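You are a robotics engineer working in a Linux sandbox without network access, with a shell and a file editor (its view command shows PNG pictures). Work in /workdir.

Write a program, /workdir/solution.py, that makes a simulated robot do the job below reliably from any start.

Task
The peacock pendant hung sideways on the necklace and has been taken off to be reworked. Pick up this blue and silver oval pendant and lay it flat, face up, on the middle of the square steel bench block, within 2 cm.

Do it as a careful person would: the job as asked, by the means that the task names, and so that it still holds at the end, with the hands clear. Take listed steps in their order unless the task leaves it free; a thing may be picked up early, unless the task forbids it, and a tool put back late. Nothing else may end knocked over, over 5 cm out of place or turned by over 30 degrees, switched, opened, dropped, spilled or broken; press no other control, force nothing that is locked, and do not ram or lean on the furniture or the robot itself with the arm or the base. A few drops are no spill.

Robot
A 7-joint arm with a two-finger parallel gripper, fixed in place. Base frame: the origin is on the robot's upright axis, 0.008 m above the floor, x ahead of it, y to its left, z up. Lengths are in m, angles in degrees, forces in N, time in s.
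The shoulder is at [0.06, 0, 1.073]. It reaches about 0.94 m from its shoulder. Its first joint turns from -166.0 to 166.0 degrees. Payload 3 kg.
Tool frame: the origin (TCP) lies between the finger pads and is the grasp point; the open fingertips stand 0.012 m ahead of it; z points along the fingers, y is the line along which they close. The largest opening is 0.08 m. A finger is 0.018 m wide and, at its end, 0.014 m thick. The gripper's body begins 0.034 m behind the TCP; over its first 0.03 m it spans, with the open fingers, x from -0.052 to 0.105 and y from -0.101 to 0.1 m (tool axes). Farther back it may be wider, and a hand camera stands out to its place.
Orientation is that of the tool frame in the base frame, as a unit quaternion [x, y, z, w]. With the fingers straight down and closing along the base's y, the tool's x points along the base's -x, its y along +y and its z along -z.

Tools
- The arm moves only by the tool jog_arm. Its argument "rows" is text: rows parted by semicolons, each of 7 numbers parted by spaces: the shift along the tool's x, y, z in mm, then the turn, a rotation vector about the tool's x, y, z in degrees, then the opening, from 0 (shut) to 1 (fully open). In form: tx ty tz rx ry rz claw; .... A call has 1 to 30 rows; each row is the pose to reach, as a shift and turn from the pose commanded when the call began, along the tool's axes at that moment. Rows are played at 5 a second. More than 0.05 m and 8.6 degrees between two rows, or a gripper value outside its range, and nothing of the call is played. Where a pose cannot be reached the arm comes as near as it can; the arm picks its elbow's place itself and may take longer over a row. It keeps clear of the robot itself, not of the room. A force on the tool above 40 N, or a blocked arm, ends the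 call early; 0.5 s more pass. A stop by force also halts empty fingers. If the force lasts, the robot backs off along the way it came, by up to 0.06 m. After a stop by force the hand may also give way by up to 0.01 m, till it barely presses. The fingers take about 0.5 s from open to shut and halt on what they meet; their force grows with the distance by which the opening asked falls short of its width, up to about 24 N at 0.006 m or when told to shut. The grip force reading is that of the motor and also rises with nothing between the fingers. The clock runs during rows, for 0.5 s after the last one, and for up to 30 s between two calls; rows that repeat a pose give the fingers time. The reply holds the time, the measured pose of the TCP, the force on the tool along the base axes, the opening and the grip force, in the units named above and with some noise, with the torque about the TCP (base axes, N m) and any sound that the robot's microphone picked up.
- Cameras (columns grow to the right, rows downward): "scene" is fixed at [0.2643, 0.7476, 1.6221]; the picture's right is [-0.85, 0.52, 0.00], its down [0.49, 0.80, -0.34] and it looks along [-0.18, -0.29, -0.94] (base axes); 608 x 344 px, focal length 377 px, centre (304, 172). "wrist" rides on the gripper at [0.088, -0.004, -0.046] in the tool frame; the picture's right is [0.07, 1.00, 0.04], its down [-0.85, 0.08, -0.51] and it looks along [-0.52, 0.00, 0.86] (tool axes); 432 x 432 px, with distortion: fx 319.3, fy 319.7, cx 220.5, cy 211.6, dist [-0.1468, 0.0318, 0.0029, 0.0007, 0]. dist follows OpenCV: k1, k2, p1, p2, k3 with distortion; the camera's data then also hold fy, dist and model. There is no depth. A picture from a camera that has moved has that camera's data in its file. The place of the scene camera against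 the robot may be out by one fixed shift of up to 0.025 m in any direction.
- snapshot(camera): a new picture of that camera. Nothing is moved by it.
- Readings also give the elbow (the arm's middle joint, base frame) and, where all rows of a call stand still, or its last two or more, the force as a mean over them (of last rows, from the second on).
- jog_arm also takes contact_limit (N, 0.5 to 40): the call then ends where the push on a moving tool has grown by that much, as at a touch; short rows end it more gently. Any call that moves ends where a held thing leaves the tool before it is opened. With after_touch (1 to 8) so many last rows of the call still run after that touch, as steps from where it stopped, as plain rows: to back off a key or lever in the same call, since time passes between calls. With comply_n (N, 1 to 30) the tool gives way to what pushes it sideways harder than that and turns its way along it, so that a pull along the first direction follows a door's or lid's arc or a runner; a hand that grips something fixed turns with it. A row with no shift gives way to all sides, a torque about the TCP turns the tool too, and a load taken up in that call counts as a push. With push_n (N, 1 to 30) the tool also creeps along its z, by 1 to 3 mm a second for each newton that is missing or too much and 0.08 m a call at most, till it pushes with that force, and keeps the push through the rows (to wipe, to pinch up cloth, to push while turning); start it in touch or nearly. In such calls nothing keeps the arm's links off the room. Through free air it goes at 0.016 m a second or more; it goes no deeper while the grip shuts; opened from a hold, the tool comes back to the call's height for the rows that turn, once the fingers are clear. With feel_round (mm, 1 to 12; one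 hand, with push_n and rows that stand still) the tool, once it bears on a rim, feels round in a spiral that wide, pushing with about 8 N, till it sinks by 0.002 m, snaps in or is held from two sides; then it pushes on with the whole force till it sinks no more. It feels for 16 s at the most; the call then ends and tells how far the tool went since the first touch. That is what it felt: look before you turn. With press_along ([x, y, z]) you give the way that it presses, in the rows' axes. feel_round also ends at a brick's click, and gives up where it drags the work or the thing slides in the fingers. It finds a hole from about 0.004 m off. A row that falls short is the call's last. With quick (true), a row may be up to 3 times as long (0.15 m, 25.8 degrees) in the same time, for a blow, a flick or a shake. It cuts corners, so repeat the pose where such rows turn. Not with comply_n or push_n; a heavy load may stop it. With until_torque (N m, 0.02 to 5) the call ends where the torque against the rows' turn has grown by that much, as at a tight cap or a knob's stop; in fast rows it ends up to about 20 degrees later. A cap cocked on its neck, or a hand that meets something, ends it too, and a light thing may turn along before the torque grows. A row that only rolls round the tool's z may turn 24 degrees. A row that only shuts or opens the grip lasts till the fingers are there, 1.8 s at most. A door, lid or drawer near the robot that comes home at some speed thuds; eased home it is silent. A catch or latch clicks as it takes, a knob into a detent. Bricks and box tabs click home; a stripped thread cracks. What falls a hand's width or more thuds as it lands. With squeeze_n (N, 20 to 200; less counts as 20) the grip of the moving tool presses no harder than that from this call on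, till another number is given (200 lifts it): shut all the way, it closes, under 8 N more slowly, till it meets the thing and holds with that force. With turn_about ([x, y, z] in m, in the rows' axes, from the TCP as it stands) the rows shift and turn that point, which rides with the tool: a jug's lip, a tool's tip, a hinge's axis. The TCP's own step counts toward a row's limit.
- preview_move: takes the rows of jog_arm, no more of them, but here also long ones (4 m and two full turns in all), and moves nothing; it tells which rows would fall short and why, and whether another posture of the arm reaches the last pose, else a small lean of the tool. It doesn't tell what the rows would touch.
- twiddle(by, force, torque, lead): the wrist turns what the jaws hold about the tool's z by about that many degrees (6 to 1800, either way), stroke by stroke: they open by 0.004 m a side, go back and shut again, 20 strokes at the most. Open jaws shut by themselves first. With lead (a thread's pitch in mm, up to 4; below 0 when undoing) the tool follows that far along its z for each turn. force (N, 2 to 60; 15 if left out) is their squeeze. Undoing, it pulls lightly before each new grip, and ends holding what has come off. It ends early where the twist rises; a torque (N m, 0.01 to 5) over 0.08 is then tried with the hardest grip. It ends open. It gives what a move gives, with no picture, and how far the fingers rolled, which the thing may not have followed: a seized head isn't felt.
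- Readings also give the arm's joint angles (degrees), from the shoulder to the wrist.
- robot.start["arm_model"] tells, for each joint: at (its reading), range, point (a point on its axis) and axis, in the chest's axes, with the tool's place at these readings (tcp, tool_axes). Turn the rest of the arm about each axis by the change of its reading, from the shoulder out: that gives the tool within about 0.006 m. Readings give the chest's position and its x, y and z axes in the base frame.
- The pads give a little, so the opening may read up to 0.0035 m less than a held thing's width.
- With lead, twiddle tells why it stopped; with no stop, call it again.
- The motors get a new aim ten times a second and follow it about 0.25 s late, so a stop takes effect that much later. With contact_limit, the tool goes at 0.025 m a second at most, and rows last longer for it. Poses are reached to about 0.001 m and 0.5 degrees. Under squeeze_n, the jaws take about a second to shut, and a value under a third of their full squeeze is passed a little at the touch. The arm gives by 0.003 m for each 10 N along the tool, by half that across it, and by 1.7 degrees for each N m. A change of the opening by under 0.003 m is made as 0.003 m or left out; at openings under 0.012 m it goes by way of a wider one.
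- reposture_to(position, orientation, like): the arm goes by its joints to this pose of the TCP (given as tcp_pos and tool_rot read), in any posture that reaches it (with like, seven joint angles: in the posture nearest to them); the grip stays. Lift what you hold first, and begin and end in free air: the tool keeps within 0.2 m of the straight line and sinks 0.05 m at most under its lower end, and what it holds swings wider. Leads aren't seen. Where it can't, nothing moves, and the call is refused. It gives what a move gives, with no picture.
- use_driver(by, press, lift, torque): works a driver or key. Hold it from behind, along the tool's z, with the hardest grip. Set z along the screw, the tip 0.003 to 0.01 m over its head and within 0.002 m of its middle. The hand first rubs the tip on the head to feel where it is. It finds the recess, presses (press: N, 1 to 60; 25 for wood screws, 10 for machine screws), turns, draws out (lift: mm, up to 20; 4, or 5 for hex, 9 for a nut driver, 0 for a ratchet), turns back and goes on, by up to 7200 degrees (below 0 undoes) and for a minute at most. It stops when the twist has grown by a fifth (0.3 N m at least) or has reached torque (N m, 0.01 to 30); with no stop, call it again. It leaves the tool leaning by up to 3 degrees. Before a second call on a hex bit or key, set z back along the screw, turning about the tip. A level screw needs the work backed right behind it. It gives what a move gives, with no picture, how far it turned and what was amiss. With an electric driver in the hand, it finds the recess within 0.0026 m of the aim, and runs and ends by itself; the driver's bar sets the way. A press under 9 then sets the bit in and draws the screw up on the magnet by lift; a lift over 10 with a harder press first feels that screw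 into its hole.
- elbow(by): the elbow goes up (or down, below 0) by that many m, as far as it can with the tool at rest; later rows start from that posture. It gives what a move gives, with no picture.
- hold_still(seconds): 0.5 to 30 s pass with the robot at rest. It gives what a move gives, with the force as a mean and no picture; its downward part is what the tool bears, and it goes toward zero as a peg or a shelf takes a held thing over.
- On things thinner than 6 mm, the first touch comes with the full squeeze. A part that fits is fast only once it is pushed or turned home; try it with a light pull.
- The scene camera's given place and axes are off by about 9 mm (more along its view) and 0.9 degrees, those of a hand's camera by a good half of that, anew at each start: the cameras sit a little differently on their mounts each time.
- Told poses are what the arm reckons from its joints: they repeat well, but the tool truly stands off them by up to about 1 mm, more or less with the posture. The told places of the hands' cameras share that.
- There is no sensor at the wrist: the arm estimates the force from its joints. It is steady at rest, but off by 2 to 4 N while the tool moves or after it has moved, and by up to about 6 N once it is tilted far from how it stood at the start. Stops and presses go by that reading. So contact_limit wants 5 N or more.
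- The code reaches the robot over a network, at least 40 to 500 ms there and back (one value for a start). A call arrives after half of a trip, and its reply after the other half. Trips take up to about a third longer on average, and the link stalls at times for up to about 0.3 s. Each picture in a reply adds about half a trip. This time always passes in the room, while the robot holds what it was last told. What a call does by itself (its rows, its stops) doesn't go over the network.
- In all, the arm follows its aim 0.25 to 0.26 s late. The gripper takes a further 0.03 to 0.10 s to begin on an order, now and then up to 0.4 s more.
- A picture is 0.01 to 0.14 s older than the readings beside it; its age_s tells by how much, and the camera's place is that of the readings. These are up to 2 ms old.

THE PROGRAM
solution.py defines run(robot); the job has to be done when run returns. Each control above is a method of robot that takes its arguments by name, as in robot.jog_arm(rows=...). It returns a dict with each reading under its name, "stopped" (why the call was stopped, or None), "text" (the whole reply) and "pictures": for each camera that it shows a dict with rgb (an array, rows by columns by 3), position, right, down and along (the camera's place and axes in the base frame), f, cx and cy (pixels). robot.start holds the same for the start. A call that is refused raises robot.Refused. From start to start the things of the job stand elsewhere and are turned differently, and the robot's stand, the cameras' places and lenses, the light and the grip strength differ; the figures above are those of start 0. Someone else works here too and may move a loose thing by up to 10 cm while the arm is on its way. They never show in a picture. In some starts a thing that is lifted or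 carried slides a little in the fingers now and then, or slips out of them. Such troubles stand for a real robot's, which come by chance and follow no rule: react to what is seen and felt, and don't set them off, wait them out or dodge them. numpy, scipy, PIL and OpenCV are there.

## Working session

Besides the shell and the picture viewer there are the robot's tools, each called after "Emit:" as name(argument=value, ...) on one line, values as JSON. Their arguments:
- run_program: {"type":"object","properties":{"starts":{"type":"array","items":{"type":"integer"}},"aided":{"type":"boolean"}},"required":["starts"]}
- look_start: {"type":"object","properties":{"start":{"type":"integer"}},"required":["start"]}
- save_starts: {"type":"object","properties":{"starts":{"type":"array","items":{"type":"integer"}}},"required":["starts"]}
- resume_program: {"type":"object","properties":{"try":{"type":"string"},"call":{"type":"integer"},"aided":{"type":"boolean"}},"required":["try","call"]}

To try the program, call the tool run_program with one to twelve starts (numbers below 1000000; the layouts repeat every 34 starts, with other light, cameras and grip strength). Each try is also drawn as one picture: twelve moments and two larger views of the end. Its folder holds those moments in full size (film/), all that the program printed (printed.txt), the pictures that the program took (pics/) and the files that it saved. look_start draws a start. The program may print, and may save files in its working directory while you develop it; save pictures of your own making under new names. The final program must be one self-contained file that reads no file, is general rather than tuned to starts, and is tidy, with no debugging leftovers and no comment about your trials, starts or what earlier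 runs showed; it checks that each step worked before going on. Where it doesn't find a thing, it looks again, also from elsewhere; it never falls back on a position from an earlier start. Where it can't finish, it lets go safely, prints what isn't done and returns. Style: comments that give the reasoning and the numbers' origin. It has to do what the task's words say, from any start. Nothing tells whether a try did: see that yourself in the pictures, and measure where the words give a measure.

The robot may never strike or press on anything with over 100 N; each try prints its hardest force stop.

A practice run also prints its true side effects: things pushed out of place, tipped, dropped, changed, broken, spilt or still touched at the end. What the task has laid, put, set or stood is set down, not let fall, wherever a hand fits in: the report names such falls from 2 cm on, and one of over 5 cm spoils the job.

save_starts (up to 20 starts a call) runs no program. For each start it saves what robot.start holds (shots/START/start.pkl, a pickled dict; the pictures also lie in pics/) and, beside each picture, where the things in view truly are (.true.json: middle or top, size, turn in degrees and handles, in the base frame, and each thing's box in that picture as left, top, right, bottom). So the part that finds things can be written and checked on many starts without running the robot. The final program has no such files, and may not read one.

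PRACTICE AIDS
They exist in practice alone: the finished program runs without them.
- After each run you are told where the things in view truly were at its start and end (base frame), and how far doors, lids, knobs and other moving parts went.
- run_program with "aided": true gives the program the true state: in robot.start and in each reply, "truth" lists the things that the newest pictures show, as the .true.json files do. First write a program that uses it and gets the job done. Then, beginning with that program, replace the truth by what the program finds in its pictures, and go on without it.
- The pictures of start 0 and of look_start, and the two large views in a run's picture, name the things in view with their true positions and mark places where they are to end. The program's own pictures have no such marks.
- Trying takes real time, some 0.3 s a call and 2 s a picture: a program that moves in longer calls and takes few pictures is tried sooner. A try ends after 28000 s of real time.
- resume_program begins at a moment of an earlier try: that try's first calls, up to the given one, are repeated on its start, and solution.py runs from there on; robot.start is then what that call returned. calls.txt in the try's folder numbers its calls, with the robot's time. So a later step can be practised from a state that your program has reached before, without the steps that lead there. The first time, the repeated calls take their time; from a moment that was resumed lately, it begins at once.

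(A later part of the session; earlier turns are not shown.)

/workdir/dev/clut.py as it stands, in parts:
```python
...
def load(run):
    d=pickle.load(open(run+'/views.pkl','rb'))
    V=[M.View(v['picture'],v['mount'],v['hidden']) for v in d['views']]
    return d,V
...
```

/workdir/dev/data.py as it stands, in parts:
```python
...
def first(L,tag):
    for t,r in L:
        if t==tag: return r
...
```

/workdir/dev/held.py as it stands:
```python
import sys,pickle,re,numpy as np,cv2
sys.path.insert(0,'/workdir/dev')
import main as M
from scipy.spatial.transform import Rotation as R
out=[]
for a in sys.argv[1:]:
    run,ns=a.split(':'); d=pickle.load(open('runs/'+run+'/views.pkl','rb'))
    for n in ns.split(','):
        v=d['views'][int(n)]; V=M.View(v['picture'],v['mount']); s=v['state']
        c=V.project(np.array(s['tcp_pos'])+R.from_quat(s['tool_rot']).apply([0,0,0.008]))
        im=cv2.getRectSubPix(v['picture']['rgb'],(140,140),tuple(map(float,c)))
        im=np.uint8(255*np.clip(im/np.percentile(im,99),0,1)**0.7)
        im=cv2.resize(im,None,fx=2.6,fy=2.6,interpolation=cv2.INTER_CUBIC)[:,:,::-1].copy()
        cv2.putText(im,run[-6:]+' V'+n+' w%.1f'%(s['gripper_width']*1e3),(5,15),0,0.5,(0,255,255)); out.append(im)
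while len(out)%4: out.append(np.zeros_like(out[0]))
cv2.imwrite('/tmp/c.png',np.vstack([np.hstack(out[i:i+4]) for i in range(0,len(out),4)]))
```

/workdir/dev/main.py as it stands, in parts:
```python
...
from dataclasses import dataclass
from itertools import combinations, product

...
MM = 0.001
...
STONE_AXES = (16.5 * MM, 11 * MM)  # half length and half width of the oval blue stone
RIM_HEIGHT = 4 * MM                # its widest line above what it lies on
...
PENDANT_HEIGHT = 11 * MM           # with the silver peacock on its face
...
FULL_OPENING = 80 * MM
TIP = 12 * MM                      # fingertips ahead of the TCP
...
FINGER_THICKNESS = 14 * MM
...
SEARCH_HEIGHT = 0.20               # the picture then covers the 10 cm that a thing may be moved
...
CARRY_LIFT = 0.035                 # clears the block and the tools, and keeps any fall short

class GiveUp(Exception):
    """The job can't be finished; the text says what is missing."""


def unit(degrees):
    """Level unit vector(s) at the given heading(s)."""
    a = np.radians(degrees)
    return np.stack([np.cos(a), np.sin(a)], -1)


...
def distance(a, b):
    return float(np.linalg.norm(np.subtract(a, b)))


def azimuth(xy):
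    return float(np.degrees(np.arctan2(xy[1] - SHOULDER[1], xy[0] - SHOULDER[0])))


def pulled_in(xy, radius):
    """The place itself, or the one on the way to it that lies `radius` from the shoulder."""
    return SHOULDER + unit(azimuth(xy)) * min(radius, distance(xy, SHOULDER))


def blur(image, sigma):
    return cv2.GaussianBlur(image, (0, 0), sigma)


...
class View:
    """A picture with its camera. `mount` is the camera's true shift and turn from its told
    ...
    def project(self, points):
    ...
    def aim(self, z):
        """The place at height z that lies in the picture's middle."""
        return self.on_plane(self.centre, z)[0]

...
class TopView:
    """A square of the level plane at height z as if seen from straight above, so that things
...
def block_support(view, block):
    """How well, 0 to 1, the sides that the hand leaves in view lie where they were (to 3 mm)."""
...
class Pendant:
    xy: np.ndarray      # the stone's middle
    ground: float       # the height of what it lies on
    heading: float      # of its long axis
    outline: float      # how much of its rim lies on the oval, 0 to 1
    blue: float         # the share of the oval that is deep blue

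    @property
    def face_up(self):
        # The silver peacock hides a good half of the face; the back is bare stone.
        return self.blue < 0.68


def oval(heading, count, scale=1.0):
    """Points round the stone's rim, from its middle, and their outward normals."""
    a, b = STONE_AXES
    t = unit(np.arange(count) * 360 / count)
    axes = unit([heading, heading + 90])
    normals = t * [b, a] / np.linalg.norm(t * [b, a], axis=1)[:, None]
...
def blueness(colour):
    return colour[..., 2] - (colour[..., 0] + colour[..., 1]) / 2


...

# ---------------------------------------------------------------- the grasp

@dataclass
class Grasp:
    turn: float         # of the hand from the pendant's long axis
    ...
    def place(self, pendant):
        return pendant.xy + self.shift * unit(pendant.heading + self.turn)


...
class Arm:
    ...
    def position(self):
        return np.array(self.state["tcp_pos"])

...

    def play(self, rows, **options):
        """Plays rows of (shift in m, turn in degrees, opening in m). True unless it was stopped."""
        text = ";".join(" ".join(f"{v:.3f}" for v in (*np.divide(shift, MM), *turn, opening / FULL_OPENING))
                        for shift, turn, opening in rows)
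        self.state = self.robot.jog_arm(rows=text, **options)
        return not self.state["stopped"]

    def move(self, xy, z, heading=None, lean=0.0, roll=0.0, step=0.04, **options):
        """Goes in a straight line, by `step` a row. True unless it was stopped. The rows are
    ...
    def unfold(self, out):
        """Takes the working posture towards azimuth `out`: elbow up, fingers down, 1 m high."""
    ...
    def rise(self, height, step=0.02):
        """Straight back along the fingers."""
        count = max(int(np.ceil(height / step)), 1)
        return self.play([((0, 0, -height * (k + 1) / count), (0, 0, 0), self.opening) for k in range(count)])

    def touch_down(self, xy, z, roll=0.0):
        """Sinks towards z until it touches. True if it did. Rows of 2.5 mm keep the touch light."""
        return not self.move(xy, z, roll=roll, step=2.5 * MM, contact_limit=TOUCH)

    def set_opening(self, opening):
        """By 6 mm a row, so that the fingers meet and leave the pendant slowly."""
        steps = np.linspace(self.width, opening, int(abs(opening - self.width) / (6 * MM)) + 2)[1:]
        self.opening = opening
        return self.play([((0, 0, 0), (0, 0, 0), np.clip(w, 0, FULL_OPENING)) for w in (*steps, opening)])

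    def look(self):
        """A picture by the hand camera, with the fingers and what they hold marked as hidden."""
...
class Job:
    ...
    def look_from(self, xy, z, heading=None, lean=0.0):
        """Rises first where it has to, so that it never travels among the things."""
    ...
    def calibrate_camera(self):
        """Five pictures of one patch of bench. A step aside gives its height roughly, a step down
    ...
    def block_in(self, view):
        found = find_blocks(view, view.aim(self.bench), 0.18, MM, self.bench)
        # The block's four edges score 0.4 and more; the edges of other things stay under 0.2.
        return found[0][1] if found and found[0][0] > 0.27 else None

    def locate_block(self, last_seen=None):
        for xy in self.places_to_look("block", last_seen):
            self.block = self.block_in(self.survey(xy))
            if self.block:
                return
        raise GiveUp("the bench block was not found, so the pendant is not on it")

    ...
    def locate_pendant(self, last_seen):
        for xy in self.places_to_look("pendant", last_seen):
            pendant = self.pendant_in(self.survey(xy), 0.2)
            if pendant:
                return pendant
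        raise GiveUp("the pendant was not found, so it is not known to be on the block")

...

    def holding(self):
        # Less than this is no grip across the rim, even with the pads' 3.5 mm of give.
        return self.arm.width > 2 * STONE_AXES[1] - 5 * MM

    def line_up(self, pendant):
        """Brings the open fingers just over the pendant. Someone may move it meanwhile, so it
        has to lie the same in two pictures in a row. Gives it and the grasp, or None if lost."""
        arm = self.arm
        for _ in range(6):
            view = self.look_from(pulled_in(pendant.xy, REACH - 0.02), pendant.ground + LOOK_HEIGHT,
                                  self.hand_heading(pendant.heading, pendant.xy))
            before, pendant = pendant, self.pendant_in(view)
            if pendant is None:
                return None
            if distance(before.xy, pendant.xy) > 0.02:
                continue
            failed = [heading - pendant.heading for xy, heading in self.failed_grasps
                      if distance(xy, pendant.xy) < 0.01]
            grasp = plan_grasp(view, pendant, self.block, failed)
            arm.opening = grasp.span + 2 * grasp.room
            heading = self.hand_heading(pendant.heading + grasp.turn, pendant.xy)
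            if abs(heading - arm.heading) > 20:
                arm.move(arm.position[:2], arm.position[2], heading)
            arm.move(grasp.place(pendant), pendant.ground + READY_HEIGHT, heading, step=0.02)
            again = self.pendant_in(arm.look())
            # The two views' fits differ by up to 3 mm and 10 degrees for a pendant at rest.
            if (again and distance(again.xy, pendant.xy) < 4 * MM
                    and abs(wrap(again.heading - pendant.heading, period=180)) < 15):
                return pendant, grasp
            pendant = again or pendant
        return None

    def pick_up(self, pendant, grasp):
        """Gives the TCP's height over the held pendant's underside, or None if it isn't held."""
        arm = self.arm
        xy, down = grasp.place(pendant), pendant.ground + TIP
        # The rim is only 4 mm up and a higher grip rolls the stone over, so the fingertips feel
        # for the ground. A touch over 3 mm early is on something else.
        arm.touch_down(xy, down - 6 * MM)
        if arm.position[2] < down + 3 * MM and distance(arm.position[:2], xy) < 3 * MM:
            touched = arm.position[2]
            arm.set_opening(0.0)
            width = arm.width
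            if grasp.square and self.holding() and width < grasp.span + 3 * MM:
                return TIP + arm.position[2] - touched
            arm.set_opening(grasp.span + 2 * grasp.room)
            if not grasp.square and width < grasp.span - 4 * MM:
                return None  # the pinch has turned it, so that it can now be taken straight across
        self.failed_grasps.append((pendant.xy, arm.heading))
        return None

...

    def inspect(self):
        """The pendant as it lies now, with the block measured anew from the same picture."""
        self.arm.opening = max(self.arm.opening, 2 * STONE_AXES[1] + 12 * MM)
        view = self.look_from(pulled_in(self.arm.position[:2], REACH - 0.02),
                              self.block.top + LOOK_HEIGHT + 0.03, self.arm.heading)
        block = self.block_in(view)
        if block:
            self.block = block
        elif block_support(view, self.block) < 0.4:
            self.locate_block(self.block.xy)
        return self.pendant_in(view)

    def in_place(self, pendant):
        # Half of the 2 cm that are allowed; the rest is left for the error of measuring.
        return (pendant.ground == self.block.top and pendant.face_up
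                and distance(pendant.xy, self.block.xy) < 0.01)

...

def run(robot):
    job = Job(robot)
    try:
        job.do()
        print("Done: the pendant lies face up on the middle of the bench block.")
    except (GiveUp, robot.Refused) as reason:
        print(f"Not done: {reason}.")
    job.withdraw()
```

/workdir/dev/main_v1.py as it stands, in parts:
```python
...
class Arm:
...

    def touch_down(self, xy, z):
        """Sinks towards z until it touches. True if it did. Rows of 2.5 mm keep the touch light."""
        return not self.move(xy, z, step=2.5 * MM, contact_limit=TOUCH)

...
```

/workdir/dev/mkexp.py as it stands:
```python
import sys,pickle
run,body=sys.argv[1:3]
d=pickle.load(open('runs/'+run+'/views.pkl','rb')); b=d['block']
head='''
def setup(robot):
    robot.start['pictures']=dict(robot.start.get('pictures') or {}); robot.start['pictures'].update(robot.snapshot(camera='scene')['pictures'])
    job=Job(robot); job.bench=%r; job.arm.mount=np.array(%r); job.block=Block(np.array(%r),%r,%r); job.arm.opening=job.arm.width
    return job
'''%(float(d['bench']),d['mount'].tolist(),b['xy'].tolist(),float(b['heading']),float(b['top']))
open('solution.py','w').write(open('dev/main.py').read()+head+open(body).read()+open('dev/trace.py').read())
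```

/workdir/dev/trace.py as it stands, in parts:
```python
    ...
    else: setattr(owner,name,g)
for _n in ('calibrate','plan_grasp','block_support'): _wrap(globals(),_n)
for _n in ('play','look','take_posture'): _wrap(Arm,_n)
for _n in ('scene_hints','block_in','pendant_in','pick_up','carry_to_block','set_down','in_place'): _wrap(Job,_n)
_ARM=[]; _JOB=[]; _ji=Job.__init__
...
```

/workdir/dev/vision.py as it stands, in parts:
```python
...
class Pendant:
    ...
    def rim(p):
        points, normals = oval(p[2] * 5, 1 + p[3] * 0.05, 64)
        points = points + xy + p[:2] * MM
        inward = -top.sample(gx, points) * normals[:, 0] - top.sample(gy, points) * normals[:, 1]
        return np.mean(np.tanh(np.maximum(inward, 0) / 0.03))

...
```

Emit:
resume_program(try="020_start118", call=51)

```text
start 118: the program ran to its end; ended at 235 s after 99 calls; force stops 0; side effects: pendant tipped; pendant doesn't lie flat; picture: runs/021_start118/film.png
truly, at the start (base frame, m): peacock pendant middle [0.394, 0.417, 0.769], turned -180.0 degrees; bench block face top [0.266, 0.711, 0.782], turned -47.0 degrees; steel bench block middle [0.266, 0.711, 0.773], turned -41.0 degrees; flat-nose pliers handle middle [0.359, 0.633, 0.768], turned to -0.0 degrees (shut 17.0, open 0.0); flat-nose pliers middle [0.387, 0.608, 0.768], turned 36.0 degrees; turquoise bead middle [0.335, 0.698, 0.767], turned -22.0 degrees; copper disc middle [0.182, 0.831, 0.764], turned -37.0 degrees; copper disc middle [0.299, 0.776, 0.764], turned -67.0 degrees
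truly, at the end (base frame, m): peacock pendant middle [0.272, 0.707, 0.786], turned 35.0 degrees; bench block face top [0.269, 0.713, 0.782], turned -46.0 degrees; steel bench block middle [0.269, 0.713, 0.773], turned -40.0 degrees; turquoise bead middle [0.335, 0.698, 0.767], turned -22.0 degrees; copper disc middle [0.299, 0.776, 0.764], turned -67.0 degrees; flat-nose pliers handle middle [0.359, 0.633, 0.768], turned to -0.0 degrees (shut 17.0, open 0.0); carnelian bead middle [0.415, 0.69, 0.767], turned 4.0 degrees; flat-nose pliers middle [0.387, 0.608, 0.768], turned 36.0 degrees; caliper slide middle [0.313, 0.873, 0.77], slid to 0.022 (shut 0.0, open 0.1); digital caliper middle [0.341, 0.86, 0.768], turned -1.0 degrees; chasing hammer middle [0.186, 0.847, 0.776], turned 89.0 degrees; tiger eye bead middle [0.5, 0.762, 0.773], turned 42.0 degrees; tiger eye bead middle [0.518, 0.775, 0.773], turned 89.0 degrees; tiger eye bead middle [0.531, 0.758, 0.773], turned 136.0 degrees; lapis bead middle [0.519, 0.817, 0.772], turned 89.0 degrees; bead organiser box middle [0.54, 0.764, 0.777], turned -5.0 degrees
truly, parts that move: flat-nose pliers handle turns from 17 (shut) to 0 (open) degrees: -0 at the start, -0 to -0 on the way, -0 at the end; caliper slide slides from 0 (shut) to 100 (open) mm: 22 at the start, 22 to 22 on the way, 22 at the end; bead box lid turns from 0 (shut) to 105 (open) degrees: 93.4 at the start, 93.4 to 93.4 on the way, 93.4 at the end
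P ('DOWN', 'blue 0.98', 'on block', array([-0.2,  4.2]), 'h104')
   rho 6 h104 touch (exp 15.0) V-1 z14.9 w30.4 [1.1, -1.6, -0.6] stopped in row 7: the force on the tool chang 
   shut V1 z14.8 w20.4 [1.0, -1.4, -1.8]  
P ('DOWN', 'blue 0.98', 'on block', array([5.3, 2.2]), 'h102')
   rho 6 h282 touch (exp 15.0) V-1 z15.2 w29.2 [0.7, -0.4, 1.3] stopped in row 7: the force on the tool chang 
   shut V3 z15.0 w19.8 [1.5, 0.5, -1.6]  
P ('DOWN', 'blue 0.86', 'on block', array([2.8, 2.8]), 'h103')
   rho 9 h103 touch (exp 16.4) V-1 z16.6 w29.8 [2.4, -1.6, 0.2] stopped in row 7: the force on the tool chang 
   shut V5 z16.5 w20.4 [2.4, -1.5, 0.2]  
P ('DOWN', 'blue 0.98', 'on block', array([11.7,  0.2]), 'h97')
   rho 9 h277 touch (exp 16.4) V-1 z16.5 w29.2 [0.6, -1.4, 1.8] stopped in row 7: the force on the tool chang 
   shut V7 z20.3 w10.6 [0.8, 0.6, 6.0]  
   touch V-1 z20.8 w9.8 [1.4, -0.1, -1.5] stopped in row 3: the force on the tool chang 
   open V-1 z21.7 w37.6 [2.7, 0.5, -1.8]  
P ('DOWN', 'blue 0.86', 'on block', array([ 3. , -7.2]), 'h108')
   rho 4 h108 touch (exp 14.0) V-1 z14.1 w29.6 [2.3, 0.3, 0.2] stopped in row 6: the force on the tool chang 
   shut V9 z13.9 w20.4 [2.2, -0.3, 0.0]  
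P ('DOWN', 'blue 0.99', 'on block', array([ 4.3, -7. ]), 'h109')
   rho 4 h289 touch (exp 14.0) V-1 z14.2 w29.6 [1.2, -0.5, 0.5] stopped in row 8: the force on the tool chang 
   shut V11 z14.0 w19.8 [1.2, 0.5, -0.2]  
P ('DOWN', 'blue 0.82', 'on block', array([ 8.4, -6.5]), 'h112')
   rho 12 h112 touch (exp 17.8) V-1 z17.7 w29.8 [2.6, -1.8, 0.1] stopped in row 6: the force on the tool chang 
   shut V13 z24.4 w6.8 [1.3, 0.6, 9.1]  
   touch V-1 z25.0 w7.0 [1.8, -0.9, -1.3] stopped in row 3: the force on the tool chang 
   open V-1 z25.9 w38.0 [2.4, -0.6, -1.8]  
P ('DOWN', 'blue 0.99', 'on block', array([10.9, -6. ]), 'h111')
   rho 12 h291 touch (exp 17.8) V-1 z18.2 w30.0 [1.5, -0.7, -2.1] stopped in row 6: the force on the tool chang 
   shut V15 z18.2 w10.0 [1.2, -0.8, -2.5]  
   touch V-1 z18.8 w10.0 [0.5, 0.2, -1.1] stopped in row 4: the force on the tool chang 
   open V-1 z19.4 w38.0 [2.1, -1.3, -1.0]  
P ('DOWN', 'blue 0.83', 'on block', array([ 3.7, -3.5]), 'h103')
```

```bash
cd /workdir && python dev/held.py 021_start118:1,3,5,7,9,11,13,15
```

```text
(no output)
```

View /tmp/c.png

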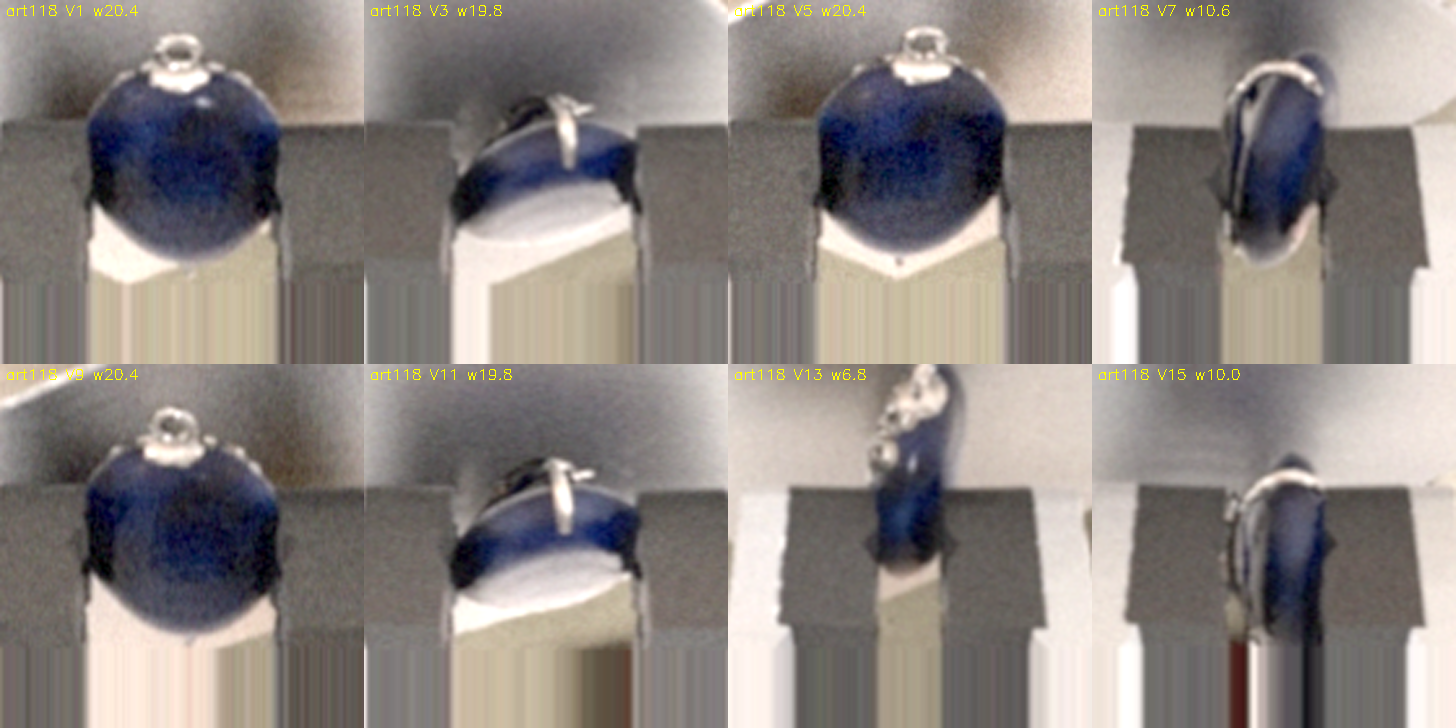

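```bash
cd /workdir && cat > dev/t12.py <<'E'
import sys,pickle,numpy as np,cv2
sys.path.insert(0,'/workdir/dev')
import main as M
from main import MM
from scipy.spatial.transform import Rotation as R
out=[]
for a in sys.argv[1:]:
    run,ns=a.split(':'); d=pickle.load(open('runs/'+run+'/views.pkl','rb'))
    for n in ns.split(','):
        v=d['views'][int(n)]; V=M.View(v['picture'],v['mount']); s=v['state']
        top=M.TopView(V,s['tcp_pos'][:2],25*MM,0.25*MM,s['tcp_pos'][2]-4*MM)
        rot=R.from_quat(s['tool_rot'])
        # tool-frame plane
        xs=np.arange(-25,25.1,0.25)*MM; ys=np.arange(-12,12.1,0.25)*MM
        P=np.stack([*np.meshgrid(ys,xs)][::-1]+[np.full((len(xs),len(ys)),4*MM)],-1)
        px=np.float32(V.project(np.array(s['tcp_pos'])+rot.apply(P.reshape(-1,3)).reshape(P.shape)))
        col=cv2.remap(np.log(M.blur(np.float32(v['picture']['rgb']),0.6)+4),px,None,cv2.INTER_LINEAR,borderMode=cv2.BORDER_REPLICATE)
        im=np.exp(col); im=np.uint8(255*np.clip(im/np.percentile(im,99),0,1)**0.7)
        b=M.blueness(col); b=b-np.median(b[:,:10])
        bm=np.uint8(np.clip(b/0.8,0,1)*255)
        im=np.hstack([im[:,:,::-1],cv2.cvtColor(bm,cv2.COLOR_GRAY2BGR)]); im[:,48]=(0,0,255); im[:,97+48]=(0,0,255)
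        w=np.clip(b-0.2,0,0.3)
        print(a[:3],n,'w%.1f'%(s['gripper_width']*1e3),'area %.0f'%((b>0.3).sum()/16),'centroid %.2f'%((w*P[...,1]).sum()/w.sum()/MM))
        out.append(cv2.resize(im,None,fx=1.6,fy=1.6))
while len(out)%4: out.append(np.zeros_like(out[0]))
cv2.imwrite('/tmp/c.png',np.vstack([np.hstack(out[i:i+4]) for i in range(0,len(out),4)]))
E
python dev/t12.py 019_start118:1,2 020_start118:0 021_start118:7,13,15,1 016_start109:2
```

```text
019 1 w9.6 area 87 centroid -0.86
019 2 w9.6 area 167 centroid -1.57
020 0 w9.6 area 103 centroid -0.92
021 7 w10.6 area 151 centroid 0.64
021 13 w6.8 area 84 centroid -0.19
021 15 w10.0 area 130 centroid 2.37
021 1 w20.4 area 379 centroid 0.36
016 2 w36.8 area 0 centroid nan/workdir/dev/t12.py:23: RuntimeWarning: invalid value encountered in scalar divide
  print(a[:3],n,'w%.1f'%(s['gripper_width']*1e3),'area %.0f'%((b>0.3).sum()/16),'centroid %.2f'%((w*P[...,1]).sum()/w.sum()/MM))
```

View /tmp/c.png

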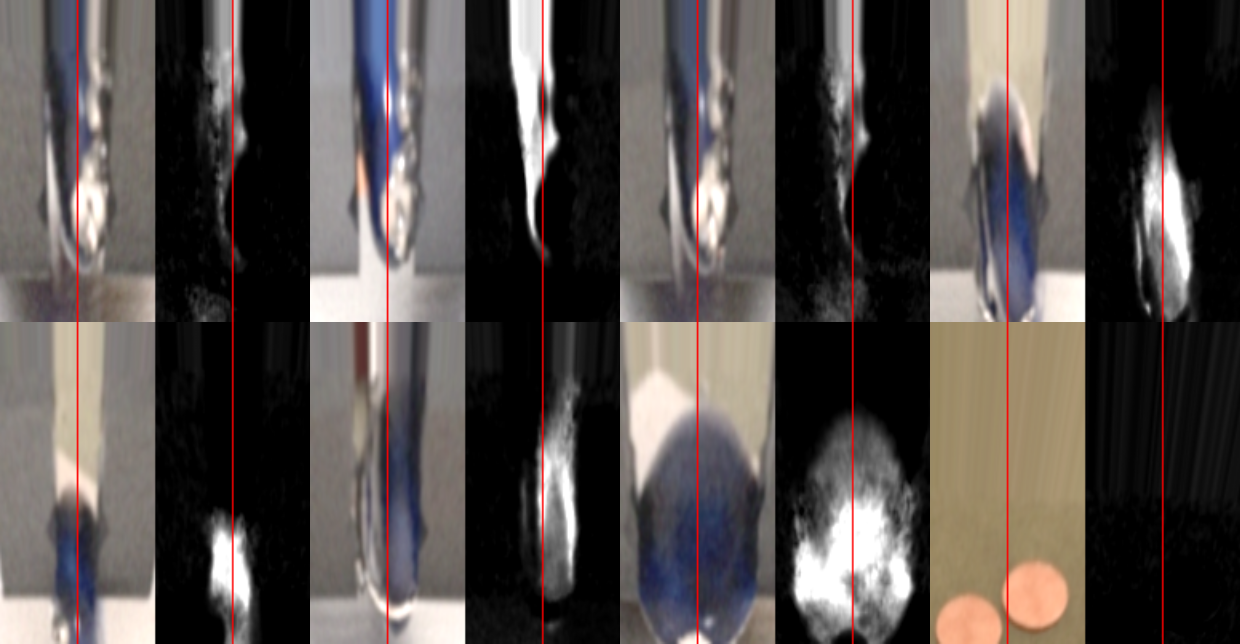

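```bash
cd /workdir && python - <<'E'
s=open('dev/main.py').read()
a=s.index('    def holding(self):'); b=s.index('    def line_up(self, pendant):')
s=s[:a]+s[b:]
s=s.replace('''    def play(self, rows, **options):''','''    @property
    def holding(self):
        # Less than 4 mm is the wire or the loop at most, even with the pads' give.
        return self.opening == 0 and self.width > 4 * MM

    @property
    def on_edge(self):
        """The pendant is held by its two faces, and not across its rim."""
        return self.holding and self.width < PENDANT_HEIGHT + 2 * MM

    def play(self, rows, **options):''')
a=s.index('    def pick_up(self, pendant, grasp):'); b=s.index('    def inspect(self):')
s=s[:a]+'''    def feel_ground(self, xy, ground):
        """Lowers the open fingers until their tips stand on the ground. False if they meet
        something else, as a touch over 3 mm early or a push aside shows."""
        arm, z = self.arm, ground + TIP
        if not arm.touch_down(xy, z - 6 * MM):
            arm.move(xy, z)  # both fingers are beside the block
        return arm.position[2] < z + 3 * MM and distance(arm.position[:2], xy) < 3 * MM

    def pick_up(self, pendant, grasp):
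        """Pinches the pendant across its rim. True if it is held."""
        arm = self.arm
        # The rim is only 4 mm up and a higher grip rolls the stone over.
        if self.feel_ground(grasp.place(pendant), pendant.ground):
            arm.set_opening(0.0)
            width = arm.width
            # The reading may fall short of the stone's width by the pads' 3.5 mm of give.
            if arm.on_edge or (grasp.square and 2 * STONE_AXES[1] - 5 * MM < width < grasp.span + 3 * MM):
                return True
            arm.set_opening(grasp.span + 2 * grasp.room)
            if not grasp.square and width < grasp.span - 4 * MM:
                return False  # the pinch has turned it, so that it can now be taken straight across
        self.failed_grasps.append((pendant.xy, arm.heading))
        return False

    def stand_on_edge(self, pendant, side):
        """Pinches the face-down pendant with one fingertip under its rim and the other over it,
        which rolls it upright between the pads. Its back then faces the higher finger, which is
        the one on this `side` (1 or -1) along the tool's y. True if it is held so."""
        arm = self.arm
        arm.set_opening(2 * STONE_AXES[1] + 8 * MM)
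        if not self.feel_ground(pendant.xy, pendant.ground):
            return False
        # The hand rolls about the outer corner of the lower finger, which stays on the block.
        c, s = unit(TURN_OVER_ROLL)
        z = arm.position[2] + (arm.opening / 2 + FINGER_THICKNESS) * s - TIP * (1 - c)
        xy = pendant.xy - side * (TIP - RIM_HEIGHT) * s * unit(arm.heading + 90)
        arm.move(xy, z + 0.5 * MM, roll=side * TURN_OVER_ROLL)
        arm.set_opening(0.0)
        if not arm.on_edge:
            arm.set_opening(2 * STONE_AXES[1] + 8 * MM)
        return arm.on_edge

    def carry_to_block(self):
        """Brings the pendant over the block's middle. False if it was lost on the way."""
        arm = self.arm
        z = self.bench + TIP + CARRY_LIFT
        for _ in range(5):
            if not arm.holding:
                return False
            if arm.position[2] < z - 4 * MM:
                arm.move(arm.position[:2], z, step=0.01)
                continue
            middle = azimuth(self.block.xy) + 45
            if not arm.move(self.block.xy, z, np.clip(arm.heading, middle - 125, middle + 125), step=0.025):
                continue
            if block_support(arm.look(), self.block) > 0.4:
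                break
            # The block may have been moved. From a little higher it shows whole.
            self.block = self.block_in(self.look_from(arm.position[:2], z + 0.03, arm.heading)) or self.block
        return arm.holding

    def set_down(self, back_side=None):
        """Lowers the pendant until the block bears it, and lets go. False if no block is felt."""
        arm = self.arm
        xy, z = self.block.xy, self.block.top + TIP
        touched = arm.touch_down(xy, z - 5 * MM)
        if touched and arm.position[2] > z + 3 * MM and not arm.on_edge:
            # Either the pendant has slid lower in the fingers, or the force reading erred.
            touched = arm.touch_down(xy, z - 5 * MM)
        if touched and arm.on_edge:
            self.lay_over(back_side or stone_side(arm.look(), arm.position, arm.heading))
        elif touched:
            self.let_go()
        return touched

    def let_go(self):
        # The press is eased first: fingers that open against the block drag it along.
        self.arm.rise(1 * MM)
        self.arm.set_opening(min(max(self.arm.width, 2 * STONE_AXES[1]) + 12 * MM, FULL_OPENING))

    def lay_over(self, side):
        """Lays the upright pendant onto its face on this side. The fingers loosen, one of them
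        nudges it past the vertical, and then only the other one draws back and lowers it."""
        # In mm: (to the side, up, opening). It comes to lie 8 mm further on, so it steps back first.
        steps = [(0, 2, 0), (-4, 2, 0), (-8, 2, 0), (-8, 1, 0), *3 * [(-8, 1, 14)], (-5, 1, 14),
                 *[(-5 + 2 * k, 1, 14 + 4 * k) for k in (0, 1, 2, 3, 4, 5, 6, 6)]]
        self.arm.opening = steps[-1][2] * MM
        self.arm.play([(np.array([0, side * y, -up]) * MM, (0, 0, 0), w * MM) for y, up, w in steps])

'''+s[b:]
a=s.index('    def in_place(self, pendant):'); b=s.index('def run(robot):')
s=s[:a]+'''    def centred(self, pendant):
        # Half of the 2 cm that are allowed; the rest is left for the error of measuring.
        return pendant.ground == self.block.top and distance(pendant.xy, self.block.xy) < 0.01

    def do(self):
        self.arm.unfold(azimuth(self.scene.aim(self.bench)))
        self.calibrate_camera()
        self.locate_block()
        pendant = last_seen = None
        # A face-down pendant lies askew on its peacock, so it rolls more readily to one side.
        sides = cycle((1, -1))
        for attempts_left in range(ATTEMPTS, -1, -1):
            pendant = pendant or self.locate_pendant(last_seen)
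            if self.centred(pendant) and pendant.face_up:
                return
            if not attempts_left:
                raise GiveUp("the pendant could not be laid face up on the block's middle")
            pendant, grasp = self.line_up(pendant)
            # It is turned over on the block, where the rolled hand is clear of the tools.
            side = next(sides) if pendant and self.centred(pendant) and not pendant.face_up else None
            held = pendant and (self.stand_on_edge(pendant, side) if side else self.pick_up(pendant, grasp))
            if held and self.carry_to_block() and not self.set_down(side):
                raise GiveUp("no block was felt under the pendant, so it is not on it")
            last_seen = self.arm.position[:2]
            pendant = self.inspect() if pendant else None

    def withdraw(self):
        """Puts down whatever is still held and leaves the hand well clear."""
        arm = self.arm
        if arm.holding:
            arm.touch_down(arm.position[:2], self.bench + TIP - 5 * MM)
            self.let_go()
        z = self.bench + SEARCH_HEIGHT
        if arm.position[2] < z - 0.1:
            arm.rise(z - 0.1 - arm.position[2])
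        arm.move(pulled_in(arm.position[:2], 0.6), max(z, arm.position[2]))


'''+s[b:]
s=s.replace('from itertools import combinations, product','from itertools import combinations, cycle, product')
s=s.replace('''

class GiveUp(Exception):''','''
# Rolled by this many degrees, the fingertips pass 2.5 mm under and over the rim of a face-down
# pendant, which lies 6 mm up on its peacock.
TURN_OVER_ROLL = 13
ATTEMPTS = 14                      # a slip may take three: to carry it again, turn it and centre it


class GiveUp(Exception):''')
s=s.replace('''            if pendant is None:
                return None
            if distance(before.xy''','''            if pendant is None:
                break
            if distance(before.xy''')
s=s.replace('''            pendant = again or pendant
        return None
''','''            pendant = again or pendant
        return None, None
''')
s=s.replace('''Gives it and the grasp, or None if lost."""''','''Gives it and the grasp, or Nones if lost."""''')
s=s.replace('''

# ---------------------------------------------------------------- the grasp
''','''

def stone_side(view, tcp, heading):
    """On which side along the tool's y, 1 or -1, the back of a pendant held on edge lies: the
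    blue stone rests on one pad and the peacock on the other."""
    top = TopView(view, tcp[:2], 20 * MM, 0.5 * MM, tcp[2] - 4 * MM)
    across = (top.xy - tcp[:2]) @ unit(heading + 90)
    blue = blueness(top.colour)
    blue = np.clip(blue - np.median(blue) - 0.2, 0, 0.3) * (np.abs(across) < PENDANT_HEIGHT)
    return 1 if (blue * across).sum() > 0 else -1


# ---------------------------------------------------------------- the grasp
''')
s=s.replace('''    def touch_down(self, xy, z, roll=0.0):''','''    def touch_down(self, xy, z):''').replace('self.move(xy, z, roll=roll, step=2.5 * MM','self.move(xy, z, step=2.5 * MM')
open('dev/main.py','w').write(s)
t=open('dev/trace.py').read()
t=t.replace("'set_down','in_place')","'set_down','centred','stand_on_edge','lay_over')").replace("('calibrate','plan_grasp','block_support')","('calibrate','plan_grasp','block_support','stone_side')")
open('dev/trace.py','w').write(t)
E
cat dev/summ.py
cat > dev/flip.py <<'E'
def rep(job,tag,pic=True):
    arm=job.arm
    n=arm.look().n if pic else -1
    print('  ',tag,'V%d'%n,'z%.1f'%((arm.position[2]-job.block.top)/MM),'w%.1f'%(arm.width/MM),'Fz',arm.state['ft_force'][2],(arm.state['stopped'] or '')[:45],'REACH' if 'out of reach' in arm.state['text'] else '',end='')
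def show(job,p):
    print(' P',None if p is None else ('up' if p.face_up else 'DOWN','blue %.2f'%p.blue,'block' if p.ground==job.block.top else 'BENCH',np.round((p.xy-job.block.xy)/MM).tolist(),'h%.0f'%p.heading))
E
cat dev/flip.py > dev/e9.py; cat >> dev/e9.py <<'E'
def run(robot):
    global TURN_OVER_ROLL
    job=setup(robot); arm=job.arm
    p=job.inspect(); show(job,p)
    plan=[(r,s) for r in (13,13,16,11) for s in (1,-1)]+[(13,1)]
    for i,(TURN_OVER_ROLL,side) in enumerate(plan):
        if p is None or p.ground!=job.block.top or p.face_up: break
        p,g=job.line_up(p)
        ok=job.stand_on_edge(p,side); rep(job,'roll %d h%.0f %s'%(TURN_OVER_ROLL*side,arm.heading,ok),False)
        if ok and job.carry_to_block():
            print(' seen',stone_side(arm.look(),arm.position,arm.heading)==side,end='')
            job.set_down(side if i==len(plan)-1 else -side)
        p=job.inspect(); show(job,p)
E
python dev/mkexp.py 011_start118 dev/e9.py
```

```text
import sys,re,glob
for r in sorted(glob.glob('runs/%s_start*'%sys.argv[1]),key=lambda r:int(r.split('start')[1])):
    if len(sys.argv)>2 and r.split('start')[1] not in sys.argv[2:]: continue
    L=open(r+'/log.txt').read().split('\n'); out=[]
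    for i,l in enumerate(L):
        if l.startswith('plan_grasp'): out.append('G'+l.split('Grasp')[1].strip())
        elif l.startswith('pendant_in'):
            m=re.search(r'Pendant\(\[(.*?)\],(.*?),(.*?),(.*?),(.*?)[,)]',l); v=re.search(r'V\d+',l).group(0)
            out.append(v+':'+('%.3f,%.3f,h%.0f,o%.2f,b%.2f'%(*map(float,m.group(1).split()),*map(float,m.groups()[2:])) if m else 'NONE'))
        elif l.startswith('pick_up'): out.append('pick:'+l.split('->')[1].strip()+' '+re.search(r'w0\.\d+',L[i-1]).group(0))
        elif l.startswith('carry'): out.append('carry:'+l.split('->')[1].strip()[0]+' '+[re.search(r'w-?0\.\d+',x).group(0) for x in L[:i] if x.startswith('play')][-1])
        elif l.startswith('set_down'): out.append('set:'+l.split('->')[1].strip()[0])
        elif l.startswith('turn_over'): out.append('FLIP')
        elif 'REACH' in l: out.append('REACH')
        elif l.startswith('block_in') and 'None' in l: out.append('noblock')
        elif l.startswith('calibrate') and 'None' in l: out.append('nocal')
        elif 'left the tool' in l: out.append('SLIP')
    print(r.split('start')[1],' '.join(out))
```

Emit:
resume_program(try="020_start118", call=51)

```text
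start 118: the program ran to its end; ended at 275 s after 135 calls; force stops 2, the hardest at 44 N; side effects: pendant tipped; pendant doesn't lie flat; picture: runs/022_start118/film.png
truly, at the start (base frame, m): peacock pendant middle [0.394, 0.417, 0.769], turned -180.0 degrees; bench block face top [0.266, 0.711, 0.782], turned -47.0 degrees; steel bench block middle [0.266, 0.711, 0.773], turned -41.0 degrees; flat-nose pliers handle middle [0.359, 0.633, 0.768], turned to -0.0 degrees (shut 17.0, open 0.0); flat-nose pliers middle [0.387, 0.608, 0.768], turned 36.0 degrees; turquoise bead middle [0.335, 0.698, 0.767], turned -22.0 degrees; copper disc middle [0.182, 0.831, 0.764], turned -37.0 degrees; copper disc middle [0.299, 0.776, 0.764], turned -67.0 degrees
truly, at the end (base frame, m): peacock pendant middle [0.284, 0.712, 0.786], turned 49.0 degrees; bench block face top [0.265, 0.712, 0.782], turned -47.0 degrees; steel bench block middle [0.265, 0.712, 0.773], turned -41.0 degrees; turquoise bead middle [0.335, 0.698, 0.767], turned -22.0 degrees; copper disc middle [0.299, 0.776, 0.764], turned -67.0 degrees; flat-nose pliers handle middle [0.359, 0.633, 0.768], turned to -0.0 degrees (shut 17.0, open 0.0); flat-nose pliers middle [0.387, 0.608, 0.768], turned 36.0 degrees; copper disc middle [0.182, 0.831, 0.764], turned -37.0 degrees; caliper slide middle [0.313, 0.873, 0.77], slid to 0.022 (shut 0.0, open 0.1); digital caliper middle [0.341, 0.86, 0.768], turned -1.0 degrees; chasing hammer middle [0.186, 0.847, 0.776], turned 89.0 degrees; tiger eye bead middle [0.5, 0.762, 0.773], turned 42.0 degrees; tiger eye bead middle [0.518, 0.775, 0.773], turned 89.0 degrees; tiger eye bead middle [0.531, 0.758, 0.773], turned 136.0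 degrees; lapis bead middle [0.519, 0.817, 0.772], turned 89.0 degrees; bead organiser box middle [0.54, 0.764, 0.777], turned -5.0 degrees
truly, parts that move: flat-nose pliers handle turns from 17 (shut) to 0 (open) degrees: -0 at the start, -0 to -0 on the way, -0 at the end; caliper slide slides from 0 (shut) to 100 (open) mm: 22 at the start, 22 to 22 on the way, 22 at the end; bead box lid turns from 0 (shut) to 105 (open) degrees: 93.4 at the start, 93.4 to 93.4 on the way, 93.4 at the end
 P ('DOWN', 'blue 0.98', 'block', [1.0, 3.0], 'h104')
   roll 13 h108 True V-1 z24.0 w6.8 Fz 6.7   seen True P ('DOWN', 'blue 0.99', 'block', [2.0, -5.0], 'h106')
   roll -13 h107 False V-1 z23.4 w30.0 Fz -2.5   P ('DOWN', 'blue 0.98', 'block', [14.0, -0.0], 'h123')
   roll 13 h129 True V-1 z22.8 w7.6 Fz 6.4   seen True P ('DOWN', 'blue 0.99', 'block', [6.0, -8.0], 'h128')
   roll -13 h127 True V-1 z24.4 w7.4 Fz 8.3   seen True P ('DOWN', 'blue 0.98', 'block', [13.0, 1.0], 'h120')
   roll 16 h122 False V-1 z21.8 w30.0 Fz -0.6   P ('DOWN', 'blue 1.00', 'block', [7.0, -5.0], 'h116')
   roll -16 h114 False V-1 z20.3 w30.0 Fz -1.8   P ('DOWN', 'blue 0.98', 'block', [26.0, 3.0], 'h133')
   roll 11 h140 True V-1 z22.0 w8.4 Fz 6.0   seen True P ('DOWN', 'blue 1.00', 'block', [2.0, -10.0], 'h133')
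   roll -11 h129 False V-1 z19.8 w30.0 Fz -0.8   P ('DOWN', 'blue 1.00', 'block', [3.0, -6.0], 'h141')
   roll 13 h145 True V-1 z23.7 w6.8 Fz 7.7   seen False P ('DOWN', 'blue 1.00', 'block', [17.0, 1.0], 'h138')
```

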